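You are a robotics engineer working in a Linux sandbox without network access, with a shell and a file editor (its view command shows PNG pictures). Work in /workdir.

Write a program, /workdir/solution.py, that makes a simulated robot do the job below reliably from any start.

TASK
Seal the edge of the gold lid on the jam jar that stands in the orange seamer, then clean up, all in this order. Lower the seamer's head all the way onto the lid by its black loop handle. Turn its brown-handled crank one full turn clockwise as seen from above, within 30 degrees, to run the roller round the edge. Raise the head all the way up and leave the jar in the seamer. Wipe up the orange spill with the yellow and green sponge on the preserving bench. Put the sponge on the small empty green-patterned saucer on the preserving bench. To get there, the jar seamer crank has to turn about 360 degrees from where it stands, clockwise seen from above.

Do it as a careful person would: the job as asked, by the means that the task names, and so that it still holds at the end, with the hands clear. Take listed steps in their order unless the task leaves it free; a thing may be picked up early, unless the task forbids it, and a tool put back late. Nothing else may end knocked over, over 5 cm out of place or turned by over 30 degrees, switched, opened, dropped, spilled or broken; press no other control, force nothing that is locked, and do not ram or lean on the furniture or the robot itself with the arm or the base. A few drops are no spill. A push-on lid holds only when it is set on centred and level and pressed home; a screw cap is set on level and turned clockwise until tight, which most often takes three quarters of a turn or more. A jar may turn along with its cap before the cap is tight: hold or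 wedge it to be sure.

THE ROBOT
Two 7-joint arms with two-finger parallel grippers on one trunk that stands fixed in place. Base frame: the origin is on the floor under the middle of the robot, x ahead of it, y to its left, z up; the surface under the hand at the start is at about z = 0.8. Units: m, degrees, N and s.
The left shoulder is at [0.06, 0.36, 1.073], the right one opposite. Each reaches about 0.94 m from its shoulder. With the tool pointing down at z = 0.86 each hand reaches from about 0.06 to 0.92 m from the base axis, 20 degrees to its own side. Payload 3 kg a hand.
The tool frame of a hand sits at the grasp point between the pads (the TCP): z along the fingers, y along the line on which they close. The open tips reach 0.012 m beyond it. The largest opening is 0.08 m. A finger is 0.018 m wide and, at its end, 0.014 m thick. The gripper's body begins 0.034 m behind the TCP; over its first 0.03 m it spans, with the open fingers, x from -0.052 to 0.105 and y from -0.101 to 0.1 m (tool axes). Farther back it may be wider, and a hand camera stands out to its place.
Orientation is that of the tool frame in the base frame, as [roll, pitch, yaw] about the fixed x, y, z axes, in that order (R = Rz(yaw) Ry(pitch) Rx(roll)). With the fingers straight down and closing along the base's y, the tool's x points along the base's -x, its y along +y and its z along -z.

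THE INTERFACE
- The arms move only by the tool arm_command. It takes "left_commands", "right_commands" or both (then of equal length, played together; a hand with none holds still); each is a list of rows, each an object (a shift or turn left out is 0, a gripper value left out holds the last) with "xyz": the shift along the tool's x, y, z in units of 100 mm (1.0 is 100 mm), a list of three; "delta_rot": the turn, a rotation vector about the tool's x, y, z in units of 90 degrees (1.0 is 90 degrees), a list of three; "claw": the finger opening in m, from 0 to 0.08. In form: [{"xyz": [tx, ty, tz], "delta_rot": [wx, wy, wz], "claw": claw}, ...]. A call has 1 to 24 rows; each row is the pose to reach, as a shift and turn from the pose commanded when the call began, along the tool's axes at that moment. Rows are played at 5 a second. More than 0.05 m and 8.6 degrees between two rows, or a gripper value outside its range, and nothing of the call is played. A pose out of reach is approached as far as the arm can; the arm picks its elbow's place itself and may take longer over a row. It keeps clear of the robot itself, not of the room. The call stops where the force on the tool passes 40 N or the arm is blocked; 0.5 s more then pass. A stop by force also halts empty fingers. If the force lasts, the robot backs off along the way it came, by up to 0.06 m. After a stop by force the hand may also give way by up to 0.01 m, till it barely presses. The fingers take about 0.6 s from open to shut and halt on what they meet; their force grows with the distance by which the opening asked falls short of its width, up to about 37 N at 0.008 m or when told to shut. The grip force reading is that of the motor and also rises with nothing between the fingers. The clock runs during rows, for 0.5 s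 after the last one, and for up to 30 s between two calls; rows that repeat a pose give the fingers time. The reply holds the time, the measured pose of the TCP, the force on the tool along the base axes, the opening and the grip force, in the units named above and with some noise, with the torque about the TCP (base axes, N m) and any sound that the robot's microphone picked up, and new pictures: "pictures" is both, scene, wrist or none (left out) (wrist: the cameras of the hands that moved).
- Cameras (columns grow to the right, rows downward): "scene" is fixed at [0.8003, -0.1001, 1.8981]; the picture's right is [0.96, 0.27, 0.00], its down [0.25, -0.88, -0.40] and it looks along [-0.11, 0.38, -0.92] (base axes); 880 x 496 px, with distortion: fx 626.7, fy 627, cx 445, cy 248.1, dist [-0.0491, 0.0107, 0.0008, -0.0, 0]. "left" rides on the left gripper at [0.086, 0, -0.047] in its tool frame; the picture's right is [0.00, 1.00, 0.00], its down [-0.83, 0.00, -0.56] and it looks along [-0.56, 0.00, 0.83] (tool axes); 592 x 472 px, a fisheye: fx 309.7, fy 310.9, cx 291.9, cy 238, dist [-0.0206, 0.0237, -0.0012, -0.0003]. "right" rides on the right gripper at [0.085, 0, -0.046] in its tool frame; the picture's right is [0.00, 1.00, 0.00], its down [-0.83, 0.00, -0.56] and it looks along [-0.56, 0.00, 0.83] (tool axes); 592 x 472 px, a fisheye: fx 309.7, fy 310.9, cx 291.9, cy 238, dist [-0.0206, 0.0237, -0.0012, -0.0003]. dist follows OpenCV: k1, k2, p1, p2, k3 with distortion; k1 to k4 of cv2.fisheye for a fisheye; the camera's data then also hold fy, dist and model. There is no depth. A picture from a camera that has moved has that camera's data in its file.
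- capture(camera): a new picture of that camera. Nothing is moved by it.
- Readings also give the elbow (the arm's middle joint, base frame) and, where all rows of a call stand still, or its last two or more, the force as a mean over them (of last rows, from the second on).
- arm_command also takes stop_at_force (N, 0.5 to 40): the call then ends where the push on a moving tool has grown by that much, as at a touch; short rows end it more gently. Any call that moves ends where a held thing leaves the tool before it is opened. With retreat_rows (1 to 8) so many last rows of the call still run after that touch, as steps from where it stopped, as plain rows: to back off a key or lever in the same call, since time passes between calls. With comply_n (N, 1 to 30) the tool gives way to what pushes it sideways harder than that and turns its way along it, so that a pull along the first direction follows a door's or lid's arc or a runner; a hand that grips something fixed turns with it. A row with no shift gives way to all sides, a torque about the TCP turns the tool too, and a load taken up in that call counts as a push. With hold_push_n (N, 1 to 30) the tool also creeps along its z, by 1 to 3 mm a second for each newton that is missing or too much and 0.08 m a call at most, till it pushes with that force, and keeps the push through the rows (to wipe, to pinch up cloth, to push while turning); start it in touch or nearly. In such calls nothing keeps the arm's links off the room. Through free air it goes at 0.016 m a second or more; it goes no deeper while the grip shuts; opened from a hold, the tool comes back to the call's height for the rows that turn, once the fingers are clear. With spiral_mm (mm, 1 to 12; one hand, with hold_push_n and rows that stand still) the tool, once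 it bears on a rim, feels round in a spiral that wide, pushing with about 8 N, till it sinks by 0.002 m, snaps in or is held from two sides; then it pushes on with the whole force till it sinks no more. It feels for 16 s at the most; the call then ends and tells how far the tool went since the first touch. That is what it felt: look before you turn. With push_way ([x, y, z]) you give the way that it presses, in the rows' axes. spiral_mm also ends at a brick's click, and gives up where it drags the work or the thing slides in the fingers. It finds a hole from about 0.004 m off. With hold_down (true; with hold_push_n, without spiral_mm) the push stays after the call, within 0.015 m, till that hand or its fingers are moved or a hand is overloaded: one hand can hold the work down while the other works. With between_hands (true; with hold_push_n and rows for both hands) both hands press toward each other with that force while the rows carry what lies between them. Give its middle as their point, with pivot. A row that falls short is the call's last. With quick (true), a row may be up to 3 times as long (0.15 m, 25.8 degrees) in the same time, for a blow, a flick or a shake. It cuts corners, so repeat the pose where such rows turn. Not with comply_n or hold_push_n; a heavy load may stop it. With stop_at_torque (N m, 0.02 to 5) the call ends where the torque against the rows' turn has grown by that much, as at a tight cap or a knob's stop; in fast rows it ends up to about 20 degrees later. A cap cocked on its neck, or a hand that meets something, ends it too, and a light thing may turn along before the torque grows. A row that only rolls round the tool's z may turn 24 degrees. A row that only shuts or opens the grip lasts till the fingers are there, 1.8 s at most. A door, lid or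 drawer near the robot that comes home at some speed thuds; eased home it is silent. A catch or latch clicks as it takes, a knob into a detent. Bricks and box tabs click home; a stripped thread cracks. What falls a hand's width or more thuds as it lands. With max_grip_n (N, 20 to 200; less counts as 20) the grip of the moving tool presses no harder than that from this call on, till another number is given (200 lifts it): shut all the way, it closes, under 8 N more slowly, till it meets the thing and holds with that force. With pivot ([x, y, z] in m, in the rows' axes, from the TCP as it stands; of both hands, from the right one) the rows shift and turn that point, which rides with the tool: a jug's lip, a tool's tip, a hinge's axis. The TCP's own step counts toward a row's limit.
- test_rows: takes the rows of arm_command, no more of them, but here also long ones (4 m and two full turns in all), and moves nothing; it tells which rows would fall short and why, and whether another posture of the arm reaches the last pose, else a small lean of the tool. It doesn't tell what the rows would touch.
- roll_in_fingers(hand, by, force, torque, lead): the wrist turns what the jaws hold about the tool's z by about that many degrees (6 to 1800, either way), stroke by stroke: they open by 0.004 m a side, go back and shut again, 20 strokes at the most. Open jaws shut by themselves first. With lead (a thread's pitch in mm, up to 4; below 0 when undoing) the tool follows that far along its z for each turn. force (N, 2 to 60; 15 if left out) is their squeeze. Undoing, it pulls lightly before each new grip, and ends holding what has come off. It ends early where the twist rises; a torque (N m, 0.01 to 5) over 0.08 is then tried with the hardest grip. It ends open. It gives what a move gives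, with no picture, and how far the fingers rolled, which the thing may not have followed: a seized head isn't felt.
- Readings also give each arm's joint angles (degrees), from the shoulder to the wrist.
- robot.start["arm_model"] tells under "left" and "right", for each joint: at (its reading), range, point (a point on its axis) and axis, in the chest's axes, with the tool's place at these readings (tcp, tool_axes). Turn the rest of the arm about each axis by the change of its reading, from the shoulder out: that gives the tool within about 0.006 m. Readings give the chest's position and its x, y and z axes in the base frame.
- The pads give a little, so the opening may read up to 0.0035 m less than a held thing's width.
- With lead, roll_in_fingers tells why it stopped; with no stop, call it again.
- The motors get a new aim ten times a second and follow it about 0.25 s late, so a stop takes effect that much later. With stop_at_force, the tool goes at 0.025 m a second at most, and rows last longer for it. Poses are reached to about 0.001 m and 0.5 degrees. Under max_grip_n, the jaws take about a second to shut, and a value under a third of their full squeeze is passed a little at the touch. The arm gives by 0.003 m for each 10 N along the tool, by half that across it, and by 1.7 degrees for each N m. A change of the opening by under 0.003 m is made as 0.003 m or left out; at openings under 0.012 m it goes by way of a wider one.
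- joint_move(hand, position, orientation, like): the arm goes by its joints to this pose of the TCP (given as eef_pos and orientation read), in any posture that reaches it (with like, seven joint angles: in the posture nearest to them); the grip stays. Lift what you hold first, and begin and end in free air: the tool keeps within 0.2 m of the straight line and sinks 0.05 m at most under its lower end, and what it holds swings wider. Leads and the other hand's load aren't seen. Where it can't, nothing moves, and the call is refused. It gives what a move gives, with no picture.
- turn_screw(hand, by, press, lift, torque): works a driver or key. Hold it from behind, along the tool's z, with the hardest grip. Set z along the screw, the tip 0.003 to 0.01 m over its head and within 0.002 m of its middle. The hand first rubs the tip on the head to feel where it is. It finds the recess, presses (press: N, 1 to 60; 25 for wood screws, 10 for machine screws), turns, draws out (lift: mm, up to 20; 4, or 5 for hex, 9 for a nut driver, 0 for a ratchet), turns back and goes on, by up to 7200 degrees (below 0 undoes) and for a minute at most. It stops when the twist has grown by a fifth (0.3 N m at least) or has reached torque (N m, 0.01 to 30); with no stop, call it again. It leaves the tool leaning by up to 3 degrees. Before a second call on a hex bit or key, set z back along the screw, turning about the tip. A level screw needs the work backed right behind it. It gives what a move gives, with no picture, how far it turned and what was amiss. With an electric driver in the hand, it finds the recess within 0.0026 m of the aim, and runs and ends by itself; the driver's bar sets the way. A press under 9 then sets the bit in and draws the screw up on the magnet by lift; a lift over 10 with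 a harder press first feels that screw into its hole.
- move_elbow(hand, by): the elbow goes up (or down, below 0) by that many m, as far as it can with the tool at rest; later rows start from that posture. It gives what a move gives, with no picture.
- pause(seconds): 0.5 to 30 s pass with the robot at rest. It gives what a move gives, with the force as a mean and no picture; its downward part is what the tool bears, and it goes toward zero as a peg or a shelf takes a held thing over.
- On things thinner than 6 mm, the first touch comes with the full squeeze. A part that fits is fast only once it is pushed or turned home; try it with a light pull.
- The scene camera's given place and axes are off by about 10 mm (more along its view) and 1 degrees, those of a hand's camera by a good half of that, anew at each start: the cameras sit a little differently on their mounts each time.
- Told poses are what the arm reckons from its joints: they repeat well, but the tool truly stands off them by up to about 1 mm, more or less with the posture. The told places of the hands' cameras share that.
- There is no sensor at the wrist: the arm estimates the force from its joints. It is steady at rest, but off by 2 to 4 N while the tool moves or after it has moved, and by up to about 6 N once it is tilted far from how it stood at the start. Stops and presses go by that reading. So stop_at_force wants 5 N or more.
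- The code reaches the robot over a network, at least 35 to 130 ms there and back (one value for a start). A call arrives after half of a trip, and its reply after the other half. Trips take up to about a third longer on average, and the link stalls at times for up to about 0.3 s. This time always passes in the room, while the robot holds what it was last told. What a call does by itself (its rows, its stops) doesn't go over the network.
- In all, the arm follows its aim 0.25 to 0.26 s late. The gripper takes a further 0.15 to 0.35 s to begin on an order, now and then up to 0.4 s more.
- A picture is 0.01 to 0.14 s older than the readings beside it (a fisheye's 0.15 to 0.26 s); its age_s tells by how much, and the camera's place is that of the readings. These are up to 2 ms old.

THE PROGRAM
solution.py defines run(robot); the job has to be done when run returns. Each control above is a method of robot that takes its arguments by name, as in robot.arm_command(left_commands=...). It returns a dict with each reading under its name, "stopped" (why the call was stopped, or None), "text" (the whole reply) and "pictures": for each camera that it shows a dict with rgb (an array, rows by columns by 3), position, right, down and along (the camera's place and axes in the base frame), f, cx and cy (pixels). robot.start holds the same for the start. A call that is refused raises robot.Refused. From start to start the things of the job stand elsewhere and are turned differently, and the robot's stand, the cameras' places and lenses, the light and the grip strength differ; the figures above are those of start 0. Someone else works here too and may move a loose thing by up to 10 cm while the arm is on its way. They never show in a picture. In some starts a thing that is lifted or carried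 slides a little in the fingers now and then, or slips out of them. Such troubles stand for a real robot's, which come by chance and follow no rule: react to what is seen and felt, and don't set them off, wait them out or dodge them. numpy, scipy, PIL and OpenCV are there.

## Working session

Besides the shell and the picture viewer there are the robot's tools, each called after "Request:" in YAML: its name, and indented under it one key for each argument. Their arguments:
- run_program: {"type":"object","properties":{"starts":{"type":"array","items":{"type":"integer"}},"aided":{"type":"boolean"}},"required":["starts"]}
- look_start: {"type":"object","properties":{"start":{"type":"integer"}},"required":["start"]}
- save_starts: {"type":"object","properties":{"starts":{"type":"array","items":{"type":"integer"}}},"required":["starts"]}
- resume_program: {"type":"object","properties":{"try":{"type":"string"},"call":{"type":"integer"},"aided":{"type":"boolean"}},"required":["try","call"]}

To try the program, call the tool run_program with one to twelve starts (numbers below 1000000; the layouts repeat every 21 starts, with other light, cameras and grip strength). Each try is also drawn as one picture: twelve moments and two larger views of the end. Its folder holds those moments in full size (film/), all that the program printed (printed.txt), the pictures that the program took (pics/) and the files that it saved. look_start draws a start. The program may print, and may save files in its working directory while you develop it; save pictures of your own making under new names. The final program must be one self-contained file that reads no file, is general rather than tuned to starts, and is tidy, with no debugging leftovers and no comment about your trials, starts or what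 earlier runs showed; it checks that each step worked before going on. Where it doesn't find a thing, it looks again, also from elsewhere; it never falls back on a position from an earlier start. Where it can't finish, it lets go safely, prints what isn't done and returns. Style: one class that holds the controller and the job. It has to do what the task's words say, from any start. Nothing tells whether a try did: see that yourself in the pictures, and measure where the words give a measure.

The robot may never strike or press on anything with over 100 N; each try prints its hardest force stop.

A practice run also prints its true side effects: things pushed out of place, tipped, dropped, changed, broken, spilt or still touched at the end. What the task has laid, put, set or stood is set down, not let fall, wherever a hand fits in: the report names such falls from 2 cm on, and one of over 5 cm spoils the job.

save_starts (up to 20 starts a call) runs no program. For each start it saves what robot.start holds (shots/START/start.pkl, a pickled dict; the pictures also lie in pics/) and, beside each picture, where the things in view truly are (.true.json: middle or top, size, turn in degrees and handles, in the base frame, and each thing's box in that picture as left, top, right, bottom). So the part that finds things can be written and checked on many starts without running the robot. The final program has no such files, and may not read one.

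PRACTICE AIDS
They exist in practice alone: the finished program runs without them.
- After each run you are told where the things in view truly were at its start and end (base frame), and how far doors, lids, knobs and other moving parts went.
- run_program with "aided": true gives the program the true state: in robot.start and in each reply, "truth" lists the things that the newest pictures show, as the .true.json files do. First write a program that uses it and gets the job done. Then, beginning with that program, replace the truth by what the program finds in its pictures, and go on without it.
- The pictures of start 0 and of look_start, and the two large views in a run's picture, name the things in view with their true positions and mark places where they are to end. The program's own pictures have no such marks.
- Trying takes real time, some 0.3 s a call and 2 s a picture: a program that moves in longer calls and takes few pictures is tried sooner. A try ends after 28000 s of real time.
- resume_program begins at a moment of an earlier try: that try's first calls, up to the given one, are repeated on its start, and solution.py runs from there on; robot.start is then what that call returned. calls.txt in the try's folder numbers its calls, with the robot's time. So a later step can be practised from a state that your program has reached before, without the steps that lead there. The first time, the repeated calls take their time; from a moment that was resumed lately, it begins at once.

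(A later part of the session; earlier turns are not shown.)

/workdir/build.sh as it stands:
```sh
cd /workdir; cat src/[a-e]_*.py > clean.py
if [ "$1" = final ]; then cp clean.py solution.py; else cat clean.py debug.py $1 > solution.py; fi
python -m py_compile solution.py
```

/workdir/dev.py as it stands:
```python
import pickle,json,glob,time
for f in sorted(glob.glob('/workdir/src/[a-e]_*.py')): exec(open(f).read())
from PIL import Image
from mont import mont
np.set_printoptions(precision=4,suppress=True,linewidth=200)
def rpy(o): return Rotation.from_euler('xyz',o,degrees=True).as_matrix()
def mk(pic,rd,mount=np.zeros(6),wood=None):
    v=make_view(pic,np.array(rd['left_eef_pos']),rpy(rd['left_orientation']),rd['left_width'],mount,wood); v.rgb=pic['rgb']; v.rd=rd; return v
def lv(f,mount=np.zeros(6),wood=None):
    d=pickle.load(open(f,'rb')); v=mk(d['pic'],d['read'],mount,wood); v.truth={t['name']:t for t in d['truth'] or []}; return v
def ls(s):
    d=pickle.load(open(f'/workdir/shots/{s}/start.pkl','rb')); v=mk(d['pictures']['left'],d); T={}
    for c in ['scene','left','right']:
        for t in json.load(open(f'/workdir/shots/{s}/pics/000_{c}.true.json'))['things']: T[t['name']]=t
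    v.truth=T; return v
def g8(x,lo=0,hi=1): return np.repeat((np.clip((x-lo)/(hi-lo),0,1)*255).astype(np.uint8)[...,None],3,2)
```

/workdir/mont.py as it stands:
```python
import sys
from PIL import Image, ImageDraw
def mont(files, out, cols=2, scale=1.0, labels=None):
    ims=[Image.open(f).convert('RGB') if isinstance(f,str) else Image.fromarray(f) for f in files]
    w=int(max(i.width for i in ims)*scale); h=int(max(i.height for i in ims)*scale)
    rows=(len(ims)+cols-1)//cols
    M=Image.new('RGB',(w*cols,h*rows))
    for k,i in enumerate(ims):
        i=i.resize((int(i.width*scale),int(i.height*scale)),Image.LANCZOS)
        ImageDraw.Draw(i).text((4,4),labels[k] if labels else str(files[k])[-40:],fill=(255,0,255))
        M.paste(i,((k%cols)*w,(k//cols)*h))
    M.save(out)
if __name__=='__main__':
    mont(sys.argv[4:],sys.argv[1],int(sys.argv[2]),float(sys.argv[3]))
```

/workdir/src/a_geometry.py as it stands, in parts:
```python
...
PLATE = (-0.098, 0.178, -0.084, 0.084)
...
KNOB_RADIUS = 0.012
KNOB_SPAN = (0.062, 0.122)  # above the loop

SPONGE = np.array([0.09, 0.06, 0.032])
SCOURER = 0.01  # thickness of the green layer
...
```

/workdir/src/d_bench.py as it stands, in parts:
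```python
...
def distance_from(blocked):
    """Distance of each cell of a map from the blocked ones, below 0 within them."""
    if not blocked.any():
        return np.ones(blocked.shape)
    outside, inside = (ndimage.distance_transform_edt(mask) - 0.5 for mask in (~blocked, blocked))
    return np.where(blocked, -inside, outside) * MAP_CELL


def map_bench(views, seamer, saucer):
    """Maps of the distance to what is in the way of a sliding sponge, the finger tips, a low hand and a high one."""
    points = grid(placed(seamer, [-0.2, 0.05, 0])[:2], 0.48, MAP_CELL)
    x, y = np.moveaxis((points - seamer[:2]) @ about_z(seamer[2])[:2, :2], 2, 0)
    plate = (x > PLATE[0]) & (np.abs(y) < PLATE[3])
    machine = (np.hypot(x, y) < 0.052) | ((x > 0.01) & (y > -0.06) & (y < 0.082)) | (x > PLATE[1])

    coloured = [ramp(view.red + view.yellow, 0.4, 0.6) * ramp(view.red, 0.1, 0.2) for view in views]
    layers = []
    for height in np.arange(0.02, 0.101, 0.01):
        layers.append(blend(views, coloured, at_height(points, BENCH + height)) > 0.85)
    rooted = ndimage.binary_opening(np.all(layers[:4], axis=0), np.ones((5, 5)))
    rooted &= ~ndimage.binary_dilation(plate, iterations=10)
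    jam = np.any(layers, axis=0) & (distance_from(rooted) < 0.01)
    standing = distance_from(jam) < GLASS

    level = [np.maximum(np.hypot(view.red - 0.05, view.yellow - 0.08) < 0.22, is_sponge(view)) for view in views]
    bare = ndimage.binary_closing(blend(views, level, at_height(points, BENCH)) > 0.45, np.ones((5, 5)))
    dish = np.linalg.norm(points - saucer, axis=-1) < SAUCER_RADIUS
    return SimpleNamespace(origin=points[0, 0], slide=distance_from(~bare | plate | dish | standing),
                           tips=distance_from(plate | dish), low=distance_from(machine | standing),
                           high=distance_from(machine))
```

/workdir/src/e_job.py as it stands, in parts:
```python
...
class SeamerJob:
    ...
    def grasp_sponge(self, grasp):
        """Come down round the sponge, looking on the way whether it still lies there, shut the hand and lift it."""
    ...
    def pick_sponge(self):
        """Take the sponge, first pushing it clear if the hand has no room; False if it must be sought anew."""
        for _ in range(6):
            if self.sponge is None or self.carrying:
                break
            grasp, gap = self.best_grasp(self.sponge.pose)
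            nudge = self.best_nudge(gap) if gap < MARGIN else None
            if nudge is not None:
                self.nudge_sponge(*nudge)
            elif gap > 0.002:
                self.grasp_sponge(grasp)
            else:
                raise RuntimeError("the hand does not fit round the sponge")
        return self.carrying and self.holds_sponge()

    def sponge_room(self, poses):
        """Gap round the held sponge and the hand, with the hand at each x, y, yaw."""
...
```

```bash
cd /workdir && cat src/b_camera.py src/c_seamer.py; cat faults.py; ls runs | tail -30; ls backup
```

```text
# ---------------------------------------------------------------- wrist pictures

def ramp(value, zero, one):
    return np.clip((value - zero) / (one - zero), 0, 1)


def make_view(picture, tool_position, tool_axes, opening, mount, wood=None):
    """A wrist picture with its camera, its colours relative to the bench and the part not hidden by the hand."""
    view = SimpleNamespace(
        told_position=np.array(picture["position"], float),
        told_axes=Rotation.from_matrix(np.c_[picture["right"], picture["down"], picture["along"]]).as_matrix(),
        focal=np.array([picture["f"], picture.get("fy", picture["f"])]),
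        centre=np.array([picture["cx"], picture["cy"]]),
        lens=np.r_[np.asarray(picture["dist"], float)[::-1], 1.0])
    set_mount(view, mount)

    rgb = np.log(cv2.GaussianBlur(np.asarray(picture["rgb"], np.float32), (0, 0), 0.7) + 6)
    tone = np.dstack([rgb[..., 0] - rgb[..., 1], rgb[..., 1] - rgb[..., 2], rgb[..., 1]])
    rows, columns = np.indices(tone.shape[:2])
    off_axis = np.hypot(columns - view.centre[0], rows - view.centre[1]) / view.focal[0]
    clear = ((off_axis < 1.05) & (rows < view.centre[1] + 0.5 * view.focal[1])).astype(np.uint8)
    for side in (-1, 1):
        finger = np.vstack([box_corners([-0.014, -0.004, 0.016], [0.014, 0.02, 0.016]),
                            box_corners([-0.016, -0.004, -0.034], [0.016, 0.04, -0.034])]) + [0, opening / 2, 0]
        pixels = project(view, finger * [1, side, 1] @ tool_axes.T + tool_position)
        cv2.fillConvexPoly(clear, cv2.convexHull(pixels.astype(np.int32)), 0)
    view.clear = clear.astype(np.float32)

    colours = tone[clear > 0][::7]
    view.wood = np.array([0.28, 0.35, 4.7]) if wood is None else wood
    for width in (0.16, 0.1, 0.07, 0.07) if wood is None else (0.06,):
        near = np.linalg.norm(colours[:, :2] - view.wood[:2], axis=1) < width
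        if near.mean() > 0.05:
            view.wood = np.median(colours[near], axis=0)
    view.red, view.yellow, view.light = np.moveaxis(tone - view.wood, 2, 0).astype(np.float32)
    return view


def set_mount(view, mount):
    """Correct the told camera by a shift and a turn in its own axes."""
    view.position = view.told_position + view.told_axes @ mount[:3]
    view.axes = view.told_axes @ turn(mount[3:6])


def project(view, points):
    local = (points - view.position) @ view.axes
    radius = np.linalg.norm(local[..., :2], axis=-1) + 1e-12
    angle = np.minimum(np.arctan2(radius, local[..., 2]), 1.5)
    bent = angle * np.polyval(view.lens, angle ** 2)
    return local[..., :2] * (bent / radius)[..., None] * view.focal + view.centre


def on_plane(view, pixels, z):
    flat = (pixels - view.centre) / view.focal
    bent = np.linalg.norm(flat, axis=-1) + 1e-12
    angle = bent
    for _ in range(6):
        angle = bent / np.polyval(view.lens, angle ** 2)
    rays = np.concatenate([flat * (np.sin(angle) / bent)[..., None], np.cos(angle)[..., None]], -1) @ view.axes.T
    return view.position[:2] + rays[..., :2] * ((z - view.position[2]) / rays[..., 2])[..., None]


def sample(view, image, points):
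    """The image's values where the points show, 0 outside the picture."""
    pixels = project(view, points)
    return ndimage.map_coordinates(image, [pixels[..., 1], pixels[..., 0]], order=1)


def is_wood(view):
    return ((np.hypot(view.red, view.yellow) < 0.15) & (np.abs(view.light) < 0.6)).astype(np.float32)


def is_orange(view):
    return ramp(view.red + view.yellow, 0.1, 0.8) * ramp(view.yellow, 0.0, 0.25) * ramp(view.red, -0.05, 0.1)


def is_black(view):
    return ramp(view.light, -0.5, -1.2) * ramp(view.red + view.yellow, 0.3, 0.0)


def fit_block(views, images, pose, extent, bottom, top):
    """The pose near the given one where a block's outline lies on the images' edges, and the contrast along it."""
    x0, x1, y0, y1 = extent
    corners = np.array([[x0, y0], [x1, y0], [x1, y1], [x0, y1], [x0, y0]])
    edge = np.vstack([np.linspace(a, b, 26)[3:-3] for a, b in zip(corners, corners[1:])])
    normal = np.repeat([[0, -1, 0], [1, 0, 0], [0, 1, 0], [-1, 0, 0]], 20, axis=0)

    def contrast(trial, band):
        outward, base = normal @ about_z(trial[2]).T, placed(trial, at_height(edge, bottom))
        total = 0.0
        for view, image in zip(views, images):
            hidden = np.sum(outward * (view.position - base), axis=1) < 0
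            points = base + np.outer(hidden * (top - bottom), UP)
            values = sample(view, image, points + band * np.array([-1, -0.5, 0.5, 1])[:, None, None] * outward)
            total += np.maximum(values[:2] - values[:1:-1], 0).mean()
        return total / len(views)

    for band in (0.012, 0.005, 0.002):
        pose, score = climb(lambda trial: contrast(trial, band), pose, [band, band, np.degrees(band / x1)])
    return pose, score


def match_grain(first, second, points, reach):
    """Pixel pairs where two views show the same bit of the bench's grain, and how firmly each pair holds."""
    size, cell = 14, points[1, 0, 0] - points[0, 0, 0]
    span = size + reach
    plane = at_height(points, BENCH)
    grain, usable = [], True
    for view in (first, second):
        light = sample(view, view.light, plane)
        grain.append(cv2.GaussianBlur(light, (0, 0), 0.8) - cv2.GaussianBlur(light, (0, 0), 5))
        usable = usable & (ndimage.uniform_filter(sample(view, is_wood(view) * view.clear, plane), 2 * size + 1) > 0.97)
    pairs = []
    for i, j in product(range(span, len(points) - span, size), repeat=2):
        if not usable[i, j]:
            continue
        patch = grain[0][i - size:i + size + 1, j - size:j + size + 1]
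        fit = cv2.matchTemplate(grain[1][i - span:i + span + 1, j - span:j + span + 1], patch, cv2.TM_CCOEFF_NORMED)
        a, b = np.unravel_index(fit.argmax(), fit.shape)
        if fit[a, b] < 0.7 or min(a, b) == 0 or max(a, b) == 2 * reach:
            continue
        slope = np.gradient(fit[a - 1:a + 2, b - 1:b + 2], edge_order=2)
        curve = -np.array([[part[1, 1] for part in np.gradient(s, edge_order=2)] for s in slope])
        values, vectors = np.linalg.eigh(curve)
        if values[0] <= 0:
            continue
        peak = np.array([a, b]) - reach + np.clip(np.linalg.solve(curve, [s[1, 1] for s in slope]), -1, 1)
        pairs.append((project(first, plane[i, j]), project(second, at_height(points[i, j] + peak * cell, BENCH)),
                      (vectors * np.sqrt(values / values[1])).T))
    return [np.array(column) for column in zip(*pairs)]


def calibrate(views, centre):
    """The camera's mounting error that brings the grain of all views together, and how many patches agree."""
    points = grid(centre, 0.42, 0.0015)
    spread = np.repeat([0.005, 0.01], 3)
    mount = np.zeros(6)

    def misfit(x):
        for view in views:
            set_mount(view, x)
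        gaps = [np.einsum("nij,nj->ni", firm, on_plane(a, in_a, BENCH) - on_plane(b, in_b, BENCH)).ravel()
                for a, b, in_a, in_b, firm in matches]
        return np.concatenate([gap / 0.0005 for gap in gaps] + [x / spread])

    for reach in (20, 5):
        matches = [(a, b, *match_grain(a, b, points, reach)) for a, b in combinations(views, 2)]
        matches = [match for match in matches if len(match) > 2]
        for softness in (8, 2):
            mount = least_squares(misfit, mount, x_scale=spread, loss="cauchy", f_scale=softness).x
        agreeing = (np.abs(misfit(mount)[:-6].reshape(-1, 2)).max(axis=1) < 2).sum()
    return mount, agreeing


# ---------------------------------------------------------------- finding the seamer

def spot_seamer(view):
    """Rough pose of the orange plate with its black jar ring, or None."""
    cell = 0.004
    points = grid(np.array([0.75, 0.2]), 0.6, cell)
    plane = at_height(points, BENCH + PLATE_TOP)
    orange, black = (sample(view, image * view.clear, plane) for image in (is_orange(view), is_black(view)))
    best = (0.0, None)
    for yaw in range(-45, 46, 5):
        x, y = np.moveaxis(grid(0, 0.16, cell) @ about_z(yaw)[:2, :2], 2, 0)
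        outside = np.maximum(PLATE[0] - x, np.abs(y) - PLATE[3])
        radius = np.hypot(x, y)
        front = x < 0.06
        parts = (front & (outside < 0) & (radius > 0.065), front & (outside > 0) & (outside < 0.025),
                 (x < 0.01) & (radius > 0.046) & (radius < 0.058))
        plate, around, ring = (cv2.filter2D(image, -1, (part / part.sum()).astype(np.float32))
                               for image, part in zip((orange, orange, black), parts))
        score = (plate - around) * ramp(ring, 0.0, 0.4)
        if score.max() > best[0]:
            best = (score.max(), np.r_[points.reshape(-1, 2)[score.argmax()], yaw])
    return best[1] if best[0] > 0.4 else None


def fit_plate(views, seamer):
    """The seamer's pose that lays the plate's outline on the orange edges, and the contrast along it."""
    return fit_block(views, [is_orange(view) * view.clear for view in views], seamer, PLATE, 0.0, PLATE_TOP)


def rod_contrast(view, image, points, direction, radius):
    """How much more of the image's colour lies just within the outline of a rod than just beside it."""
    across = unit(np.cross(direction, points - view.position))
    offsets = radius * np.array([-0.7, 0, 0.7, -1.3, 1.3])
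    values = sample(view, image, points + offsets[:, None, None] * across)
    return np.mean(values[:3].mean(axis=0) - values[3:].mean(axis=0))


def fit_head(views, seamer):
    """Height of the black loop over the bench, and how clearly it shows."""
    corners = np.array(LOOP)
    flat = np.vstack([np.linspace(a, b, 10)[1:-1] for a, b in zip(corners, corners[1:])])
    direction = at_height(np.repeat(np.diff(corners, axis=0), 8, axis=0), 0.0) @ about_z(seamer[2]).T
    images = [is_black(view) * view.clear for view in views]
    heights = np.arange(HEAD_LOW - 0.02, HEAD_HIGH + 0.02, 0.001)
    scores = [np.mean([rod_contrast(view, image, placed(seamer, at_height(flat, height)), direction, LOOP_RADIUS)
                       for view, image in zip(views, images)]) for height in heights]
    scores = ndimage.gaussian_filter1d(scores, 1.5)
    return heights[scores.argmax()], scores.max()


def is_brown(view):
    return ramp(view.red, 0.0, 0.25) * ramp(view.red - view.yellow, -0.15, 0.05) * ramp(view.light, -0.2, -0.5)


def knob_place(angle):
    """Where the knob stands in the seamer's frame; the angle runs clockwise from the side facing the robot."""
    return CRANK_RADIUS * heading(180 - angle)


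def fit_knob(views, seamer, head):
    """The crank's angle, and how clearly its knob shows."""
    heights = head + np.linspace(*KNOB_SPAN, 14)[1:-1]
    images = [is_brown(view) * view.clear for view in views]
    angles = np.arange(-180.0, 180.0)
    rods = [placed(seamer, at_height(np.tile(knob_place(angle), (12, 1)), heights)) for angle in angles]
    scores = [np.mean([rod_contrast(view, image, rod, UP, KNOB_RADIUS) for view, image in zip(views, images)])
              for rod in rods]
    scores = ndimage.gaussian_filter1d(scores, 1.0, mode="wrap")
    return angles[scores.argmax()], scores.max()


import os
def run(robot):
    T={0: [0.4299, 0.3151, 1.303, 0.4838, -0.0349, 1.2825], 1: [0.5514, 0.4179, 1.332, 0.4824, -0.0524, 1.3225], 2: [0.3749, 0.3672, 1.2924, 0.4785, -0.0793, 1.2724], 3: [0.4535, 0.3401, 1.3501, 0.4847, -0.0178, 1.2839], 4: [0.3816, 0.3698, 1.3315, 0.4842, -0.0283, 1.305], 5: [0.38, 0.4239, 1.2651, 0.484, -0.0228, 1.2858], 6: [0.4695, 0.4093, 1.3611, 0.4818, -0.0567, 1.3203], 7: [0.4382, 0.3634, 1.3276, 0.4851, -0.0128, 1.3045], 8: [0.3808, 0.4071, 1.3379, 0.4849, 0.0132, 1.2612], 9: [0.5051, 0.4039, 1.3679, 0.4854, 0.0143, 1.2875], 10: [0.3939, 0.3889, 1.3054, 0.483, -0.046, 1.2979], 11: [0.4257, 0.5166, 1.2849, 0.41, -0.007, 1.3555], 12: [0.5023, 0.4641, 1.3686, 0.4768, -0.0879, 1.2818], 13: [0.4369, 0.3505, 1.3295, 0.5348, -0.043, 1.2865], 14: [0.4832, 0.4332, 1.2721, 0.551, -0.0829, 1.2731], 15: [0.4603, 0.39, 1.3012, 0.4797, -0.0744, 1.3368], 16: [0.5234, 0.4237, 1.2688, 0.4107, 0.0047, 1.3475], 17: [0.4024, 0.4113, 1.3578, 0.4104, -0.0037, 1.3568], 18: [0.4438, 0.3821, 1.2857, 0.409, -0.0295, 1.3437], 19: [0.4219, 0.3595, 1.3437, 0.4814, -0.0584, 1.3324], 20: [0.4994, 0.4524, 1.3683, 0.5576, -0.0507, 1.2622]}
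    k=min(T,key=lambda k:np.linalg.norm(np.r_[robot.start['left_eef_pos'],robot.start['right_eef_pos']]-T[k]))
    F={0:'lead',2:'droprim2',3:'rim4',5:'rim7',6:'rim9',7:'lead',8:'droprim',10:'lead',12:'rim55',13:'wipe',9:'drop',17:'rim55'}.get(k)
    log('FAULT',k,F,os.getcwd()); print('FAULT',F)
    s=Spy(robot); J=s.job=SeamerJob(s); done=set()
    def once(n):
        if n in done: return False
        done.add(n); return True
    put,survey,wipe,wind,play=J.put_on_saucer,J.survey,J.wipe,J.wind,J.play
    def drop(): J.grip(0.075); J.grip(0.0,20)
    def put2():
        r=put()
        if once('put'):
            to=unit(J.soiled.mean(axis=0)-J.saucer)
            if F.startswith('rim'):
                d={'rim4':.04,'rim7':.07,'rim9':.09,'rim55':.055}[F]
                J.sweep(J.position[:2]+d*to,J.position[2],J.yaw+{'rim7':50,'rim55':-40}.get(F,0))
            if F.startswith('droprim'):
                J.sweep(J.position[:2]+(.06 if F=='droprim' else .075)*to,J.position[2],J.yaw+(0 if F=='droprim' else 60)); drop()
        return r
    def survey2():
        survey()
        if once('survey'):
            if F=='saucer': J.saucer=J.saucer+[.07,-.07]
            if F=='sponge': J.sponge.pose+=[.06,-.07,20]
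    def wipe2():
        if once('wipe'):
            if F=='drop': J.sweep(J.position[:2]+[.02,-.03],J.position[2],J.yaw); drop()
            if F=='lead': J.lead+=-.03 if k==0 else .025
        return wipe()
    def play2(poses,opening=None,**o):
        if F=='wipe' and 'hold_push_n' in o and once('play'):
            play(poses[:2],opening,**o); J.grip(.075); J.sweep(J.position[:2],J.position[2]+.04,J.yaw); J.grip(0.0,20); return False
        return play(poses,opening,**o)
    def wind2(a,g):
        return wind(a,a+(170 if once('w1') else 80)) if 'w2' not in done and (once('w2') if 'w1' in done else True) else wind(a,g)
    J.put_on_saucer,J.survey,J.wipe,J.play=put2,survey2,wipe2,play2
    if F=='crank': J.wind=wind2
    else: J.lower_head=J.turn_crank=J.raise_head=lambda:None
    J.run()
021_start141
021_start142
021_start143
021_start144
021_start145
021_start146
022_start0
022_start10
022_start12
022_start15
022_start16
022_start17
022_start2
022_start3
022_start5
022_start6
022_start7
022_start8
023_start0
023_start10
023_start12
023_start13
023_start17
023_start2
023_start3
023_start5
023_start6
023_start7
023_start8
023_start9
clean_v1.py
clean_v2_drag.py
clean_v4.py
final_v3.py
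```

View /workdir/start0/pics/000_scene.png

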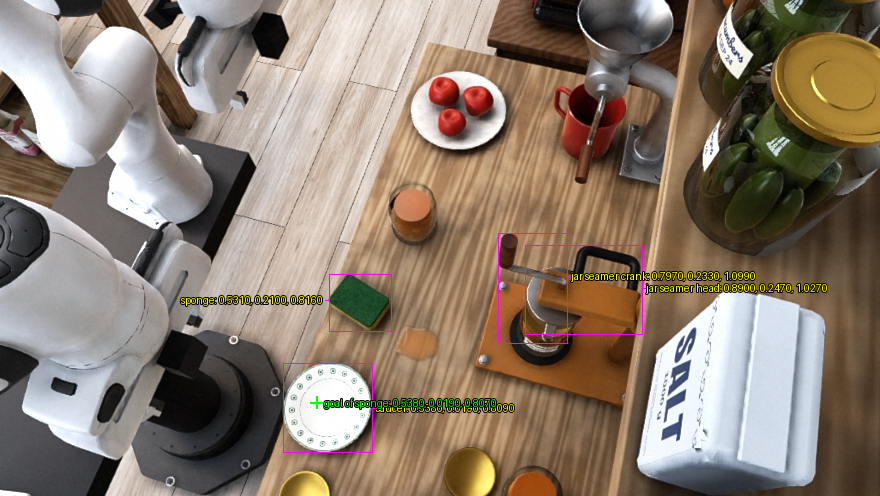

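```bash
cd /workdir && cat tmap.py; ls runs/023_start9 runs/023_start9/pics | head -80; ls shots | head -30; cat shots/9/pics/*scene*.true.json | head -100
```

```text
import sys,pickle
exec(open('dev.py').read())
def job_from(d,ks):
    ws=[pickle.load(open(f'{d}/w{k:02d}.pkl','rb')) for k in ks]
    j=SeamerJob.__new__(SeamerJob)
    j.mount,j.wood,j.seamer=ws[0]['mount'],ws[0]['wood'],ws[0]['seamer']; j.crank=358.; j.soiled=None
    views=[lv(f'{d}/w{k:02d}.pkl',j.mount,j.wood) for k in ks]
    middle=placed(j.seamer,[-0.2,0.05,0])[:2]
    j.sponge=max(filter(None,[find_sponge(v,middle,.45,np.zeros(2)) for v in views]),key=lambda s:s.fit)
    j.saucer=np.median([c for c in [find_saucer(v,middle,.45) for v in views] if c is not None],axis=0)
    j.maps=map_bench(views,j.seamer,j.saucer)
    j.see_spill(views,middle)
    return j,views
def mapimg(j,extra=()):
    m=j.maps
    im=np.full(m.low.shape+(3,),235,np.uint8)
    im[m.slide<=0]=(190,190,190); im[m.low<=0]=(60,120,240); im[m.high<=0]=(0,0,160)
    S=2
    im=cv2.resize(im,None,fx=S,fy=S,interpolation=cv2.INTER_NEAREST)
    def px(p): return np.round(((np.atleast_2d(p)-m.origin)/MAP_CELL+.5)*S).astype(np.int32)[:,::-1]
    def shape(sh,pose,col):
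        pts=placed(pose,at_height(sh,0.))[:,:2]
        for q in px(pts): cv2.circle(im,tuple(int(v) for v in q),1,col,-1)
    shape(footprint(j.sponge.size),j.sponge.pose,(0,160,0))
    for sh,pose,col in extra: shape(sh,pose,col)
    return im[::-1,::-1].copy()
if __name__=='__main__':
    ims=[]
    for d in sys.argv[1:]:
        j,views=job_from(d,[12,13,14])
        g,gap=j.best_grasp(j.sponge.pose); print(d,g,gap,room(j.maps,j.maps.slide,footprint(j.sponge.size),j.sponge.pose))
        t=time.time(); n=j.best_nudge(); print('  nudge',n,time.time()-t)
        ex=[(0.044*heading(np.arange(0,360,10.)).T,np.r_[placed(j.seamer,[-.28,.15,0])[:2],0],(0,0,0))]
        if n: ex+=[(HAND,np.r_[n[0],n[2]],(255,100,0)),(HAND,np.r_[n[1],n[2]],(200,0,200))]
        else: ex+=[(HAND,g,(200,0,200))]
        ims.append(mapimg(j,ex))
    cv2.imwrite('v/a.png',np.vstack([np.hstack(ims[:2]),np.hstack(ims[2:4])]))
runs/023_start9:
calls.txt
film
film.png
log.txt
pics
printed.txt
solution.py
w00.pkl
w01.pkl
w02.pkl
w03.pkl
w04.pkl
w05.pkl
w06.pkl
w07.pkl
w08.pkl
w09.pkl
w10.pkl
w11.pkl
w12.pkl
w13.pkl
w14.pkl
w15.pkl
w16.pkl

runs/023_start9/pics:
000_left.json
000_left.png
000_right.json
000_right.png
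000_scene.json
000_scene.png
005_left.json
005_left.png
009_left.json
009_left.png
013_left.json
013_left.png
016_left.json
016_left.png
020_left.json
020_left.png
026_left.json
026_left.png
030_left.json
030_left.png
034_left.json
034_left.png
041_left.json
041_left.png
054_left.json
054_left.png
057_left.json
057_left.png
061_left.json
061_left.png
078_left.json
078_left.png
081_left.json
081_left.png
085_left.json
085_left.png
090_left.json
090_left.png
0
1
10
11
12
13
14
15
16
17
18
19
2
20
3
4
5
6
7
8
9
{"time_s": 0.0, "things": [{"name": "jar seamer head", "centre": [0.89, 0.297, 1.027], "handles": [[0.92, 0.365, 1.037]], "moves": "slides", "axis": [0.0, 0.0, -1.0], "now": 0.04, "shut_open": [0.0, 0.106], "box": [424, 94, 489, 181]}, {"name": "jar seamer crank", "centre": [0.797, 0.283, 1.099], "handles": [[0.775, 0.29, 1.129]], "moves": "turns", "axis": [0.0, 0.0, -1.0], "pivot": [0.86, 0.29, 1.052], "now": 0.0, "shut_open": [0.0, 360.0], "box": [426, 150, 475, 187]}, {"name": "sponge", "centre": [0.698, 0.379, 0.816], "corners": [[0.708, 0.432, 0.803], [0.645, 0.368, 0.803], [0.688, 0.326, 0.803], [0.751, 0.39, 0.803]], "top_z": 0.832, "box": [381, 199, 412, 237]}, {"name": "saucer", "centre": [0.547, 0.074, 0.809], "size": [0.15, 0.143, 0.019], "yaw": -171.0, "tilt": 0, "foot_top_z": [0.8, 0.819], "box": [441, 287, 494, 340]}]}
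```

```bash
cd /workdir && cp -r src backup/src_v5 && python mc.py 20 > v/mc_before.txt 2>&1; cat v/mc_before.txt | cut -c1-900 | head -40; cat dev.py | head -30
```

```text
start2 ok0 0.032 0.327 | start1 ok1 0.021 0.15 | start13 ok1 0.01 0.181 | start18 ok1 0.019 0.079 | start20 ok1 0.022 0.051 | start4 ok1 0.02 0.076 | start5 ok0 0.039 0.328 | start0 ok0 0.027 0.244 | start10 ok0 0.069 0.331 | start11 ok1 0.021 0.246 | start12 ok0 0.042 0.238 | start14 ok1 0.018 0.194 | start3 ok0 0.024 0.256 | start6 ok0 0.033 0.319 | start7 ok0 0.022 0.056 | start8 ok0 0.031 0.331 | start9 ok1 0.018 0.074 | Counter({'ok0': 221, 'ok1': 101, 'the hand does not fit round the sponge': 12, 'ok2': 6})
clear [-0.0013  0.0026  0.0034  0.004   0.0041  0.0043  0.0048  0.0055  0.0058  0.0058  0.0064  0.008 ] press [0.001 0.013 0.016 0.021 0.033 0.035 0.037 0.037 0.037 0.041 0.041 0.042 0.043 0.044 0.044 0.045 0.045 0.046 0.047 0.047]
start2 ok0 moved [0. 0. 0.] askew 0 lead -0.01 gap 0.019 yaws [208, 218, 213]
start1 ok1 moved [0.071 0.036 0.   ] askew 0 lead 0.0 gap 0.024 yaws [267, 22, 12, -18, 47]
start13 ok1 moved [0.089 0.013 0.   ] askew 0 lead 0.0 gap 0.023 yaws [263, 188, 142, 162]
start18 ok1 moved [-0.021 -0.087  0.   ] askew 0 lead 0.0 gap 0.024 yaws [1, 76, 56, 77]
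start20 ok1 moved [-0.031 -0.084  0.   ] askew 0 lead 0.0 gap 0.021 yaws [-5, 65, 85, 32, 72]
start4 ok1 moved [ 0.009 -0.049  0.   ] askew 10 lead 0.0 gap 0.015 yaws [10, 110, 82, 42, 72]
start5 ok0 moved [0. 0. 0.] askew 0 lead 0.0 gap 0.024 yaws [271, 242]
start0 ok0 moved [0. 0. 0.] askew 0 lead 0.0 gap 0.024 yaws [163]
start10 ok0 moved [0. 0. 0.] askew 0 lead 0.0 gap 0.024 yaws [220, 243]
start11 ok1 moved [ 0.002 -0.02   0.   ] askew 0 lead 0.0 gap 0.024 yaws [245, 155]
start12 ok0 moved [0. 0. 0.] askew 0 lead 0.0 gap 0.024 yaws [153, 168]
start14 ok1 moved [0.09  0.003 0.   ] askew 0 lead 0.0 gap 0.02 yaws [272, 182, 177]
start3 ok0 moved [0. 0. 0.] askew 10 lead 0.0 gap 0.014 yaws [193, 203, 163, 183]
start6 ok0 moved [0. 0. 0.] askew 0 lead -0.01 gap 0.019 yaws [273, 228]
start7 ok0 moved [0. 0. 0.] askew 0 lead 0.0 gap 0.024 yaws [36, -14, 62]
start8 ok0 moved [0. 0. 0.] askew 0 lead 0.0 gap 0.024 yaws [239, 242]
start9 ok1 moved [0.056 0.057 0.   ] askew 0 lead 0.0 gap 0.023 yaws [-14, 226, 196, 166, 176, 186, 196, 176, 186, 227]
import pickle,json,glob,time
for f in sorted(glob.glob('/workdir/src/[a-e]_*.py')): exec(open(f).read())
from PIL import Image
from mont import mont
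np.set_printoptions(precision=4,suppress=True,linewidth=200)
def rpy(o): return Rotation.from_euler('xyz',o,degrees=True).as_matrix()
def mk(pic,rd,mount=np.zeros(6),wood=None):
    v=make_view(pic,np.array(rd['left_eef_pos']),rpy(rd['left_orientation']),rd['left_width'],mount,wood); v.rgb=pic['rgb']; v.rd=rd; return v
def lv(f,mount=np.zeros(6),wood=None):
    d=pickle.load(open(f,'rb')); v=mk(d['pic'],d['read'],mount,wood); v.truth={t['name']:t for t in d['truth'] or []}; return v
def ls(s):
    d=pickle.load(open(f'/workdir/shots/{s}/start.pkl','rb')); v=mk(d['pictures']['left'],d); T={}
    for c in ['scene','left','right']:
        for t in json.load(open(f'/workdir/shots/{s}/pics/000_{c}.true.json'))['things']: T[t['name']]=t
    v.truth=T; return v
def g8(x,lo=0,hi=1): return np.repeat((np.clip((x-lo)/(hi-lo),0,1)*255).astype(np.uint8)[...,None],3,2)
```

```bash
cd /workdir && python - <<'E'
import re
p='src/d_bench.py'; s=open(p).read()
s=s.replace("""    machine = (np.hypot(x, y) < 0.052) | ((x > 0.01) & (y > -0.06) & (y < 0.082)) | (x > PLATE[1])
""","""    machine = (np.hypot(x, y) < 0.052) | ((x > 0.01) & (y > -0.06) & (y < 0.082))
    tall = machine | (x > PLATE[1]) | ((x > -0.02) & (np.abs(y) > ELBOW_ROOM))
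""")
s=s.replace("""low=distance_from(machine | standing),
                           high=distance_from(machine))""","""low=distance_from(tall | standing),
                           high=distance_from(tall))""")
open(p,'w').write(s)
p='src/a_geometry.py'; s=open(p).read()
s=s.replace("""KNOB_SPAN = (0.062, 0.122)  # above the loop
""","""KNOB_SPAN = (0.062, 0.122)  # above the loop
ELBOW_ROOM = 0.25  # farther to its sides the hand must reckon with other machines
""")
open(p,'w').write(s)
p='src/e_job.py'; s=open(p).read()
s=s.replace("""        for _ in range(6):
            if self.sponge is None or self.carrying:
                break
            grasp, gap""","""        for attempt in range(6):
            if self.sponge is None or self.carrying:
                break
            grasp, gap""")
s=s.replace("""                self.grasp_sponge(grasp)
            else:
                raise RuntimeError("the hand does not fit round the sponge")
""","""                self.grasp_sponge(grasp)
            elif attempt:
                break
            else:
                raise RuntimeError("the hand does not fit round the sponge")
""")
open(p,'w').write(s)
E
sed -i 's/ELBOW_ROOM/SIDE_ROOM/g' src/*.py
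mv v/jobs.pkl v/jobs_old.pkl; python mc.py 20 > v/mc_after.txt 2>&1; cut -c1-900 v/mc_after.txt | head -40
```

```text
start2 ok0 0.032 0.327 | start1 ok1 0.021 0.15 | start13 ok1 0.01 0.181 | start18 ok1 0.019 0.079 | start20 ok1 0.022 0.051 | start4 ok1 0.019 0.076 | start5 ok0 0.039 0.328 | start0 ok0 0.027 0.244 | start10 ok0 0.069 0.331 | start11 ok1 0.021 0.246 | start12 ok0 0.042 0.238 | start14 ok1 0.018 0.194 | start3 ok0 0.024 0.256 | start6 ok0 0.033 0.319 | start7 ok0 0.022 0.056 | start8 ok0 0.031 0.331 | start9 ok1 0.018 0.074 | Counter({'ok0': 219, 'ok1': 103, 'the hand does not fit round the sponge': 8, 'ok2': 6, 'nopick': 4})
clear [-0.0013  0.0026  0.0034  0.004   0.0041  0.0043  0.0048  0.0055  0.0058  0.0058  0.0064  0.008 ] press [0.041 0.044 0.044 0.046 0.047 0.047 0.047 0.047 0.048 0.048 0.048 0.049 0.05  0.05  0.052 0.052 0.052 0.052 0.052 0.052]
start2 ok0 moved [0. 0. 0.] askew 0 lead -0.01 gap 0.019 yaws [208, 218, 213]
start1 ok1 moved [0.071 0.036 0.   ] askew 0 lead 0.0 gap 0.024 yaws [267, 22, 12, -18, 47]
start13 ok1 moved [0.089 0.013 0.   ] askew 0 lead 0.0 gap 0.023 yaws [263, 188, 142, 162]
start18 ok1 moved [-0.021 -0.087  0.   ] askew 0 lead 0.0 gap 0.024 yaws [1, 76, 56, 77]
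start20 ok1 moved [-0.031 -0.084  0.   ] askew 0 lead 0.0 gap 0.021 yaws [-5, 65, 85, 32, 72]
start4 ok1 moved [ 0.009 -0.049  0.   ] askew 10 lead 0.0 gap 0.015 yaws [11, 111, 82, 42, 72]
start5 ok0 moved [0. 0. 0.] askew 0 lead 0.0 gap 0.024 yaws [271, 242]
start0 ok0 moved [0. 0. 0.] askew 0 lead 0.0 gap 0.024 yaws [163]
start10 ok0 moved [0. 0. 0.] askew 0 lead 0.0 gap 0.024 yaws [220, 243]
start11 ok1 moved [ 0.002 -0.02   0.   ] askew 0 lead 0.0 gap 0.024 yaws [245, 155]
start12 ok0 moved [0. 0. 0.] askew 0 lead 0.0 gap 0.024 yaws [153, 168]
start14 ok1 moved [0.09  0.003 0.   ] askew 0 lead 0.0 gap 0.02 yaws [272, 182, 177]
start3 ok0 moved [0. 0. 0.] askew 10 lead 0.0 gap 0.014 yaws [193, 203, 163, 183]
start6 ok0 moved [0. 0. 0.] askew 0 lead -0.01 gap 0.019 yaws [273, 228]
start7 ok0 moved [0. 0. 0.] askew 0 lead 0.0 gap 0.024 yaws [36, -14, 62]
start8 ok0 moved [0. 0. 0.] askew 0 lead 0.0 gap 0.024 yaws [239, 242]
start9 ok1 moved [0.056 0.057 0.   ] askew 0 lead 0.0 gap 0.023 yaws [-14, 226, 196, 166, 176, 186, 196, 176, 186, 227]
```

```bash
cd /workdir && sh build.sh final && cp solution.py backup/final_v5.py && wc -l solution.py && awk 'length>120' solution.py | wc -l; python -m pyflakes solution.py 2>&1 | head; grep -n "open(\|print(\|truth\|import " solution.py; md5sum solution.py
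```

```text
1077 solution.py
0
python3.13: No module named pyflakes
2:from itertools import combinations, product
3:from types import SimpleNamespace
5:import cv2
6:import numpy as np
7:from scipy import ndimage
8:from scipy.optimize import least_squares, minimize
9:from scipy.spatial.transform import Rotation
485:def footprint(size):
543:                print(f"Stopped: {trouble}. Not done: {'; '.join(name for name, _ in steps[done:])}.")
545:        print("The lid is sealed, the spill is wiped up and the sponge lies on the saucer.")
556:            print(f"The hand could not be drawn back: {trouble}.")
900:        outline = footprint(size)
991:        outline = footprint(self.sponge.size) + [self.lead, 0]
ea86d411cbd7bc340a4b3bb64898116d  solution.py
```

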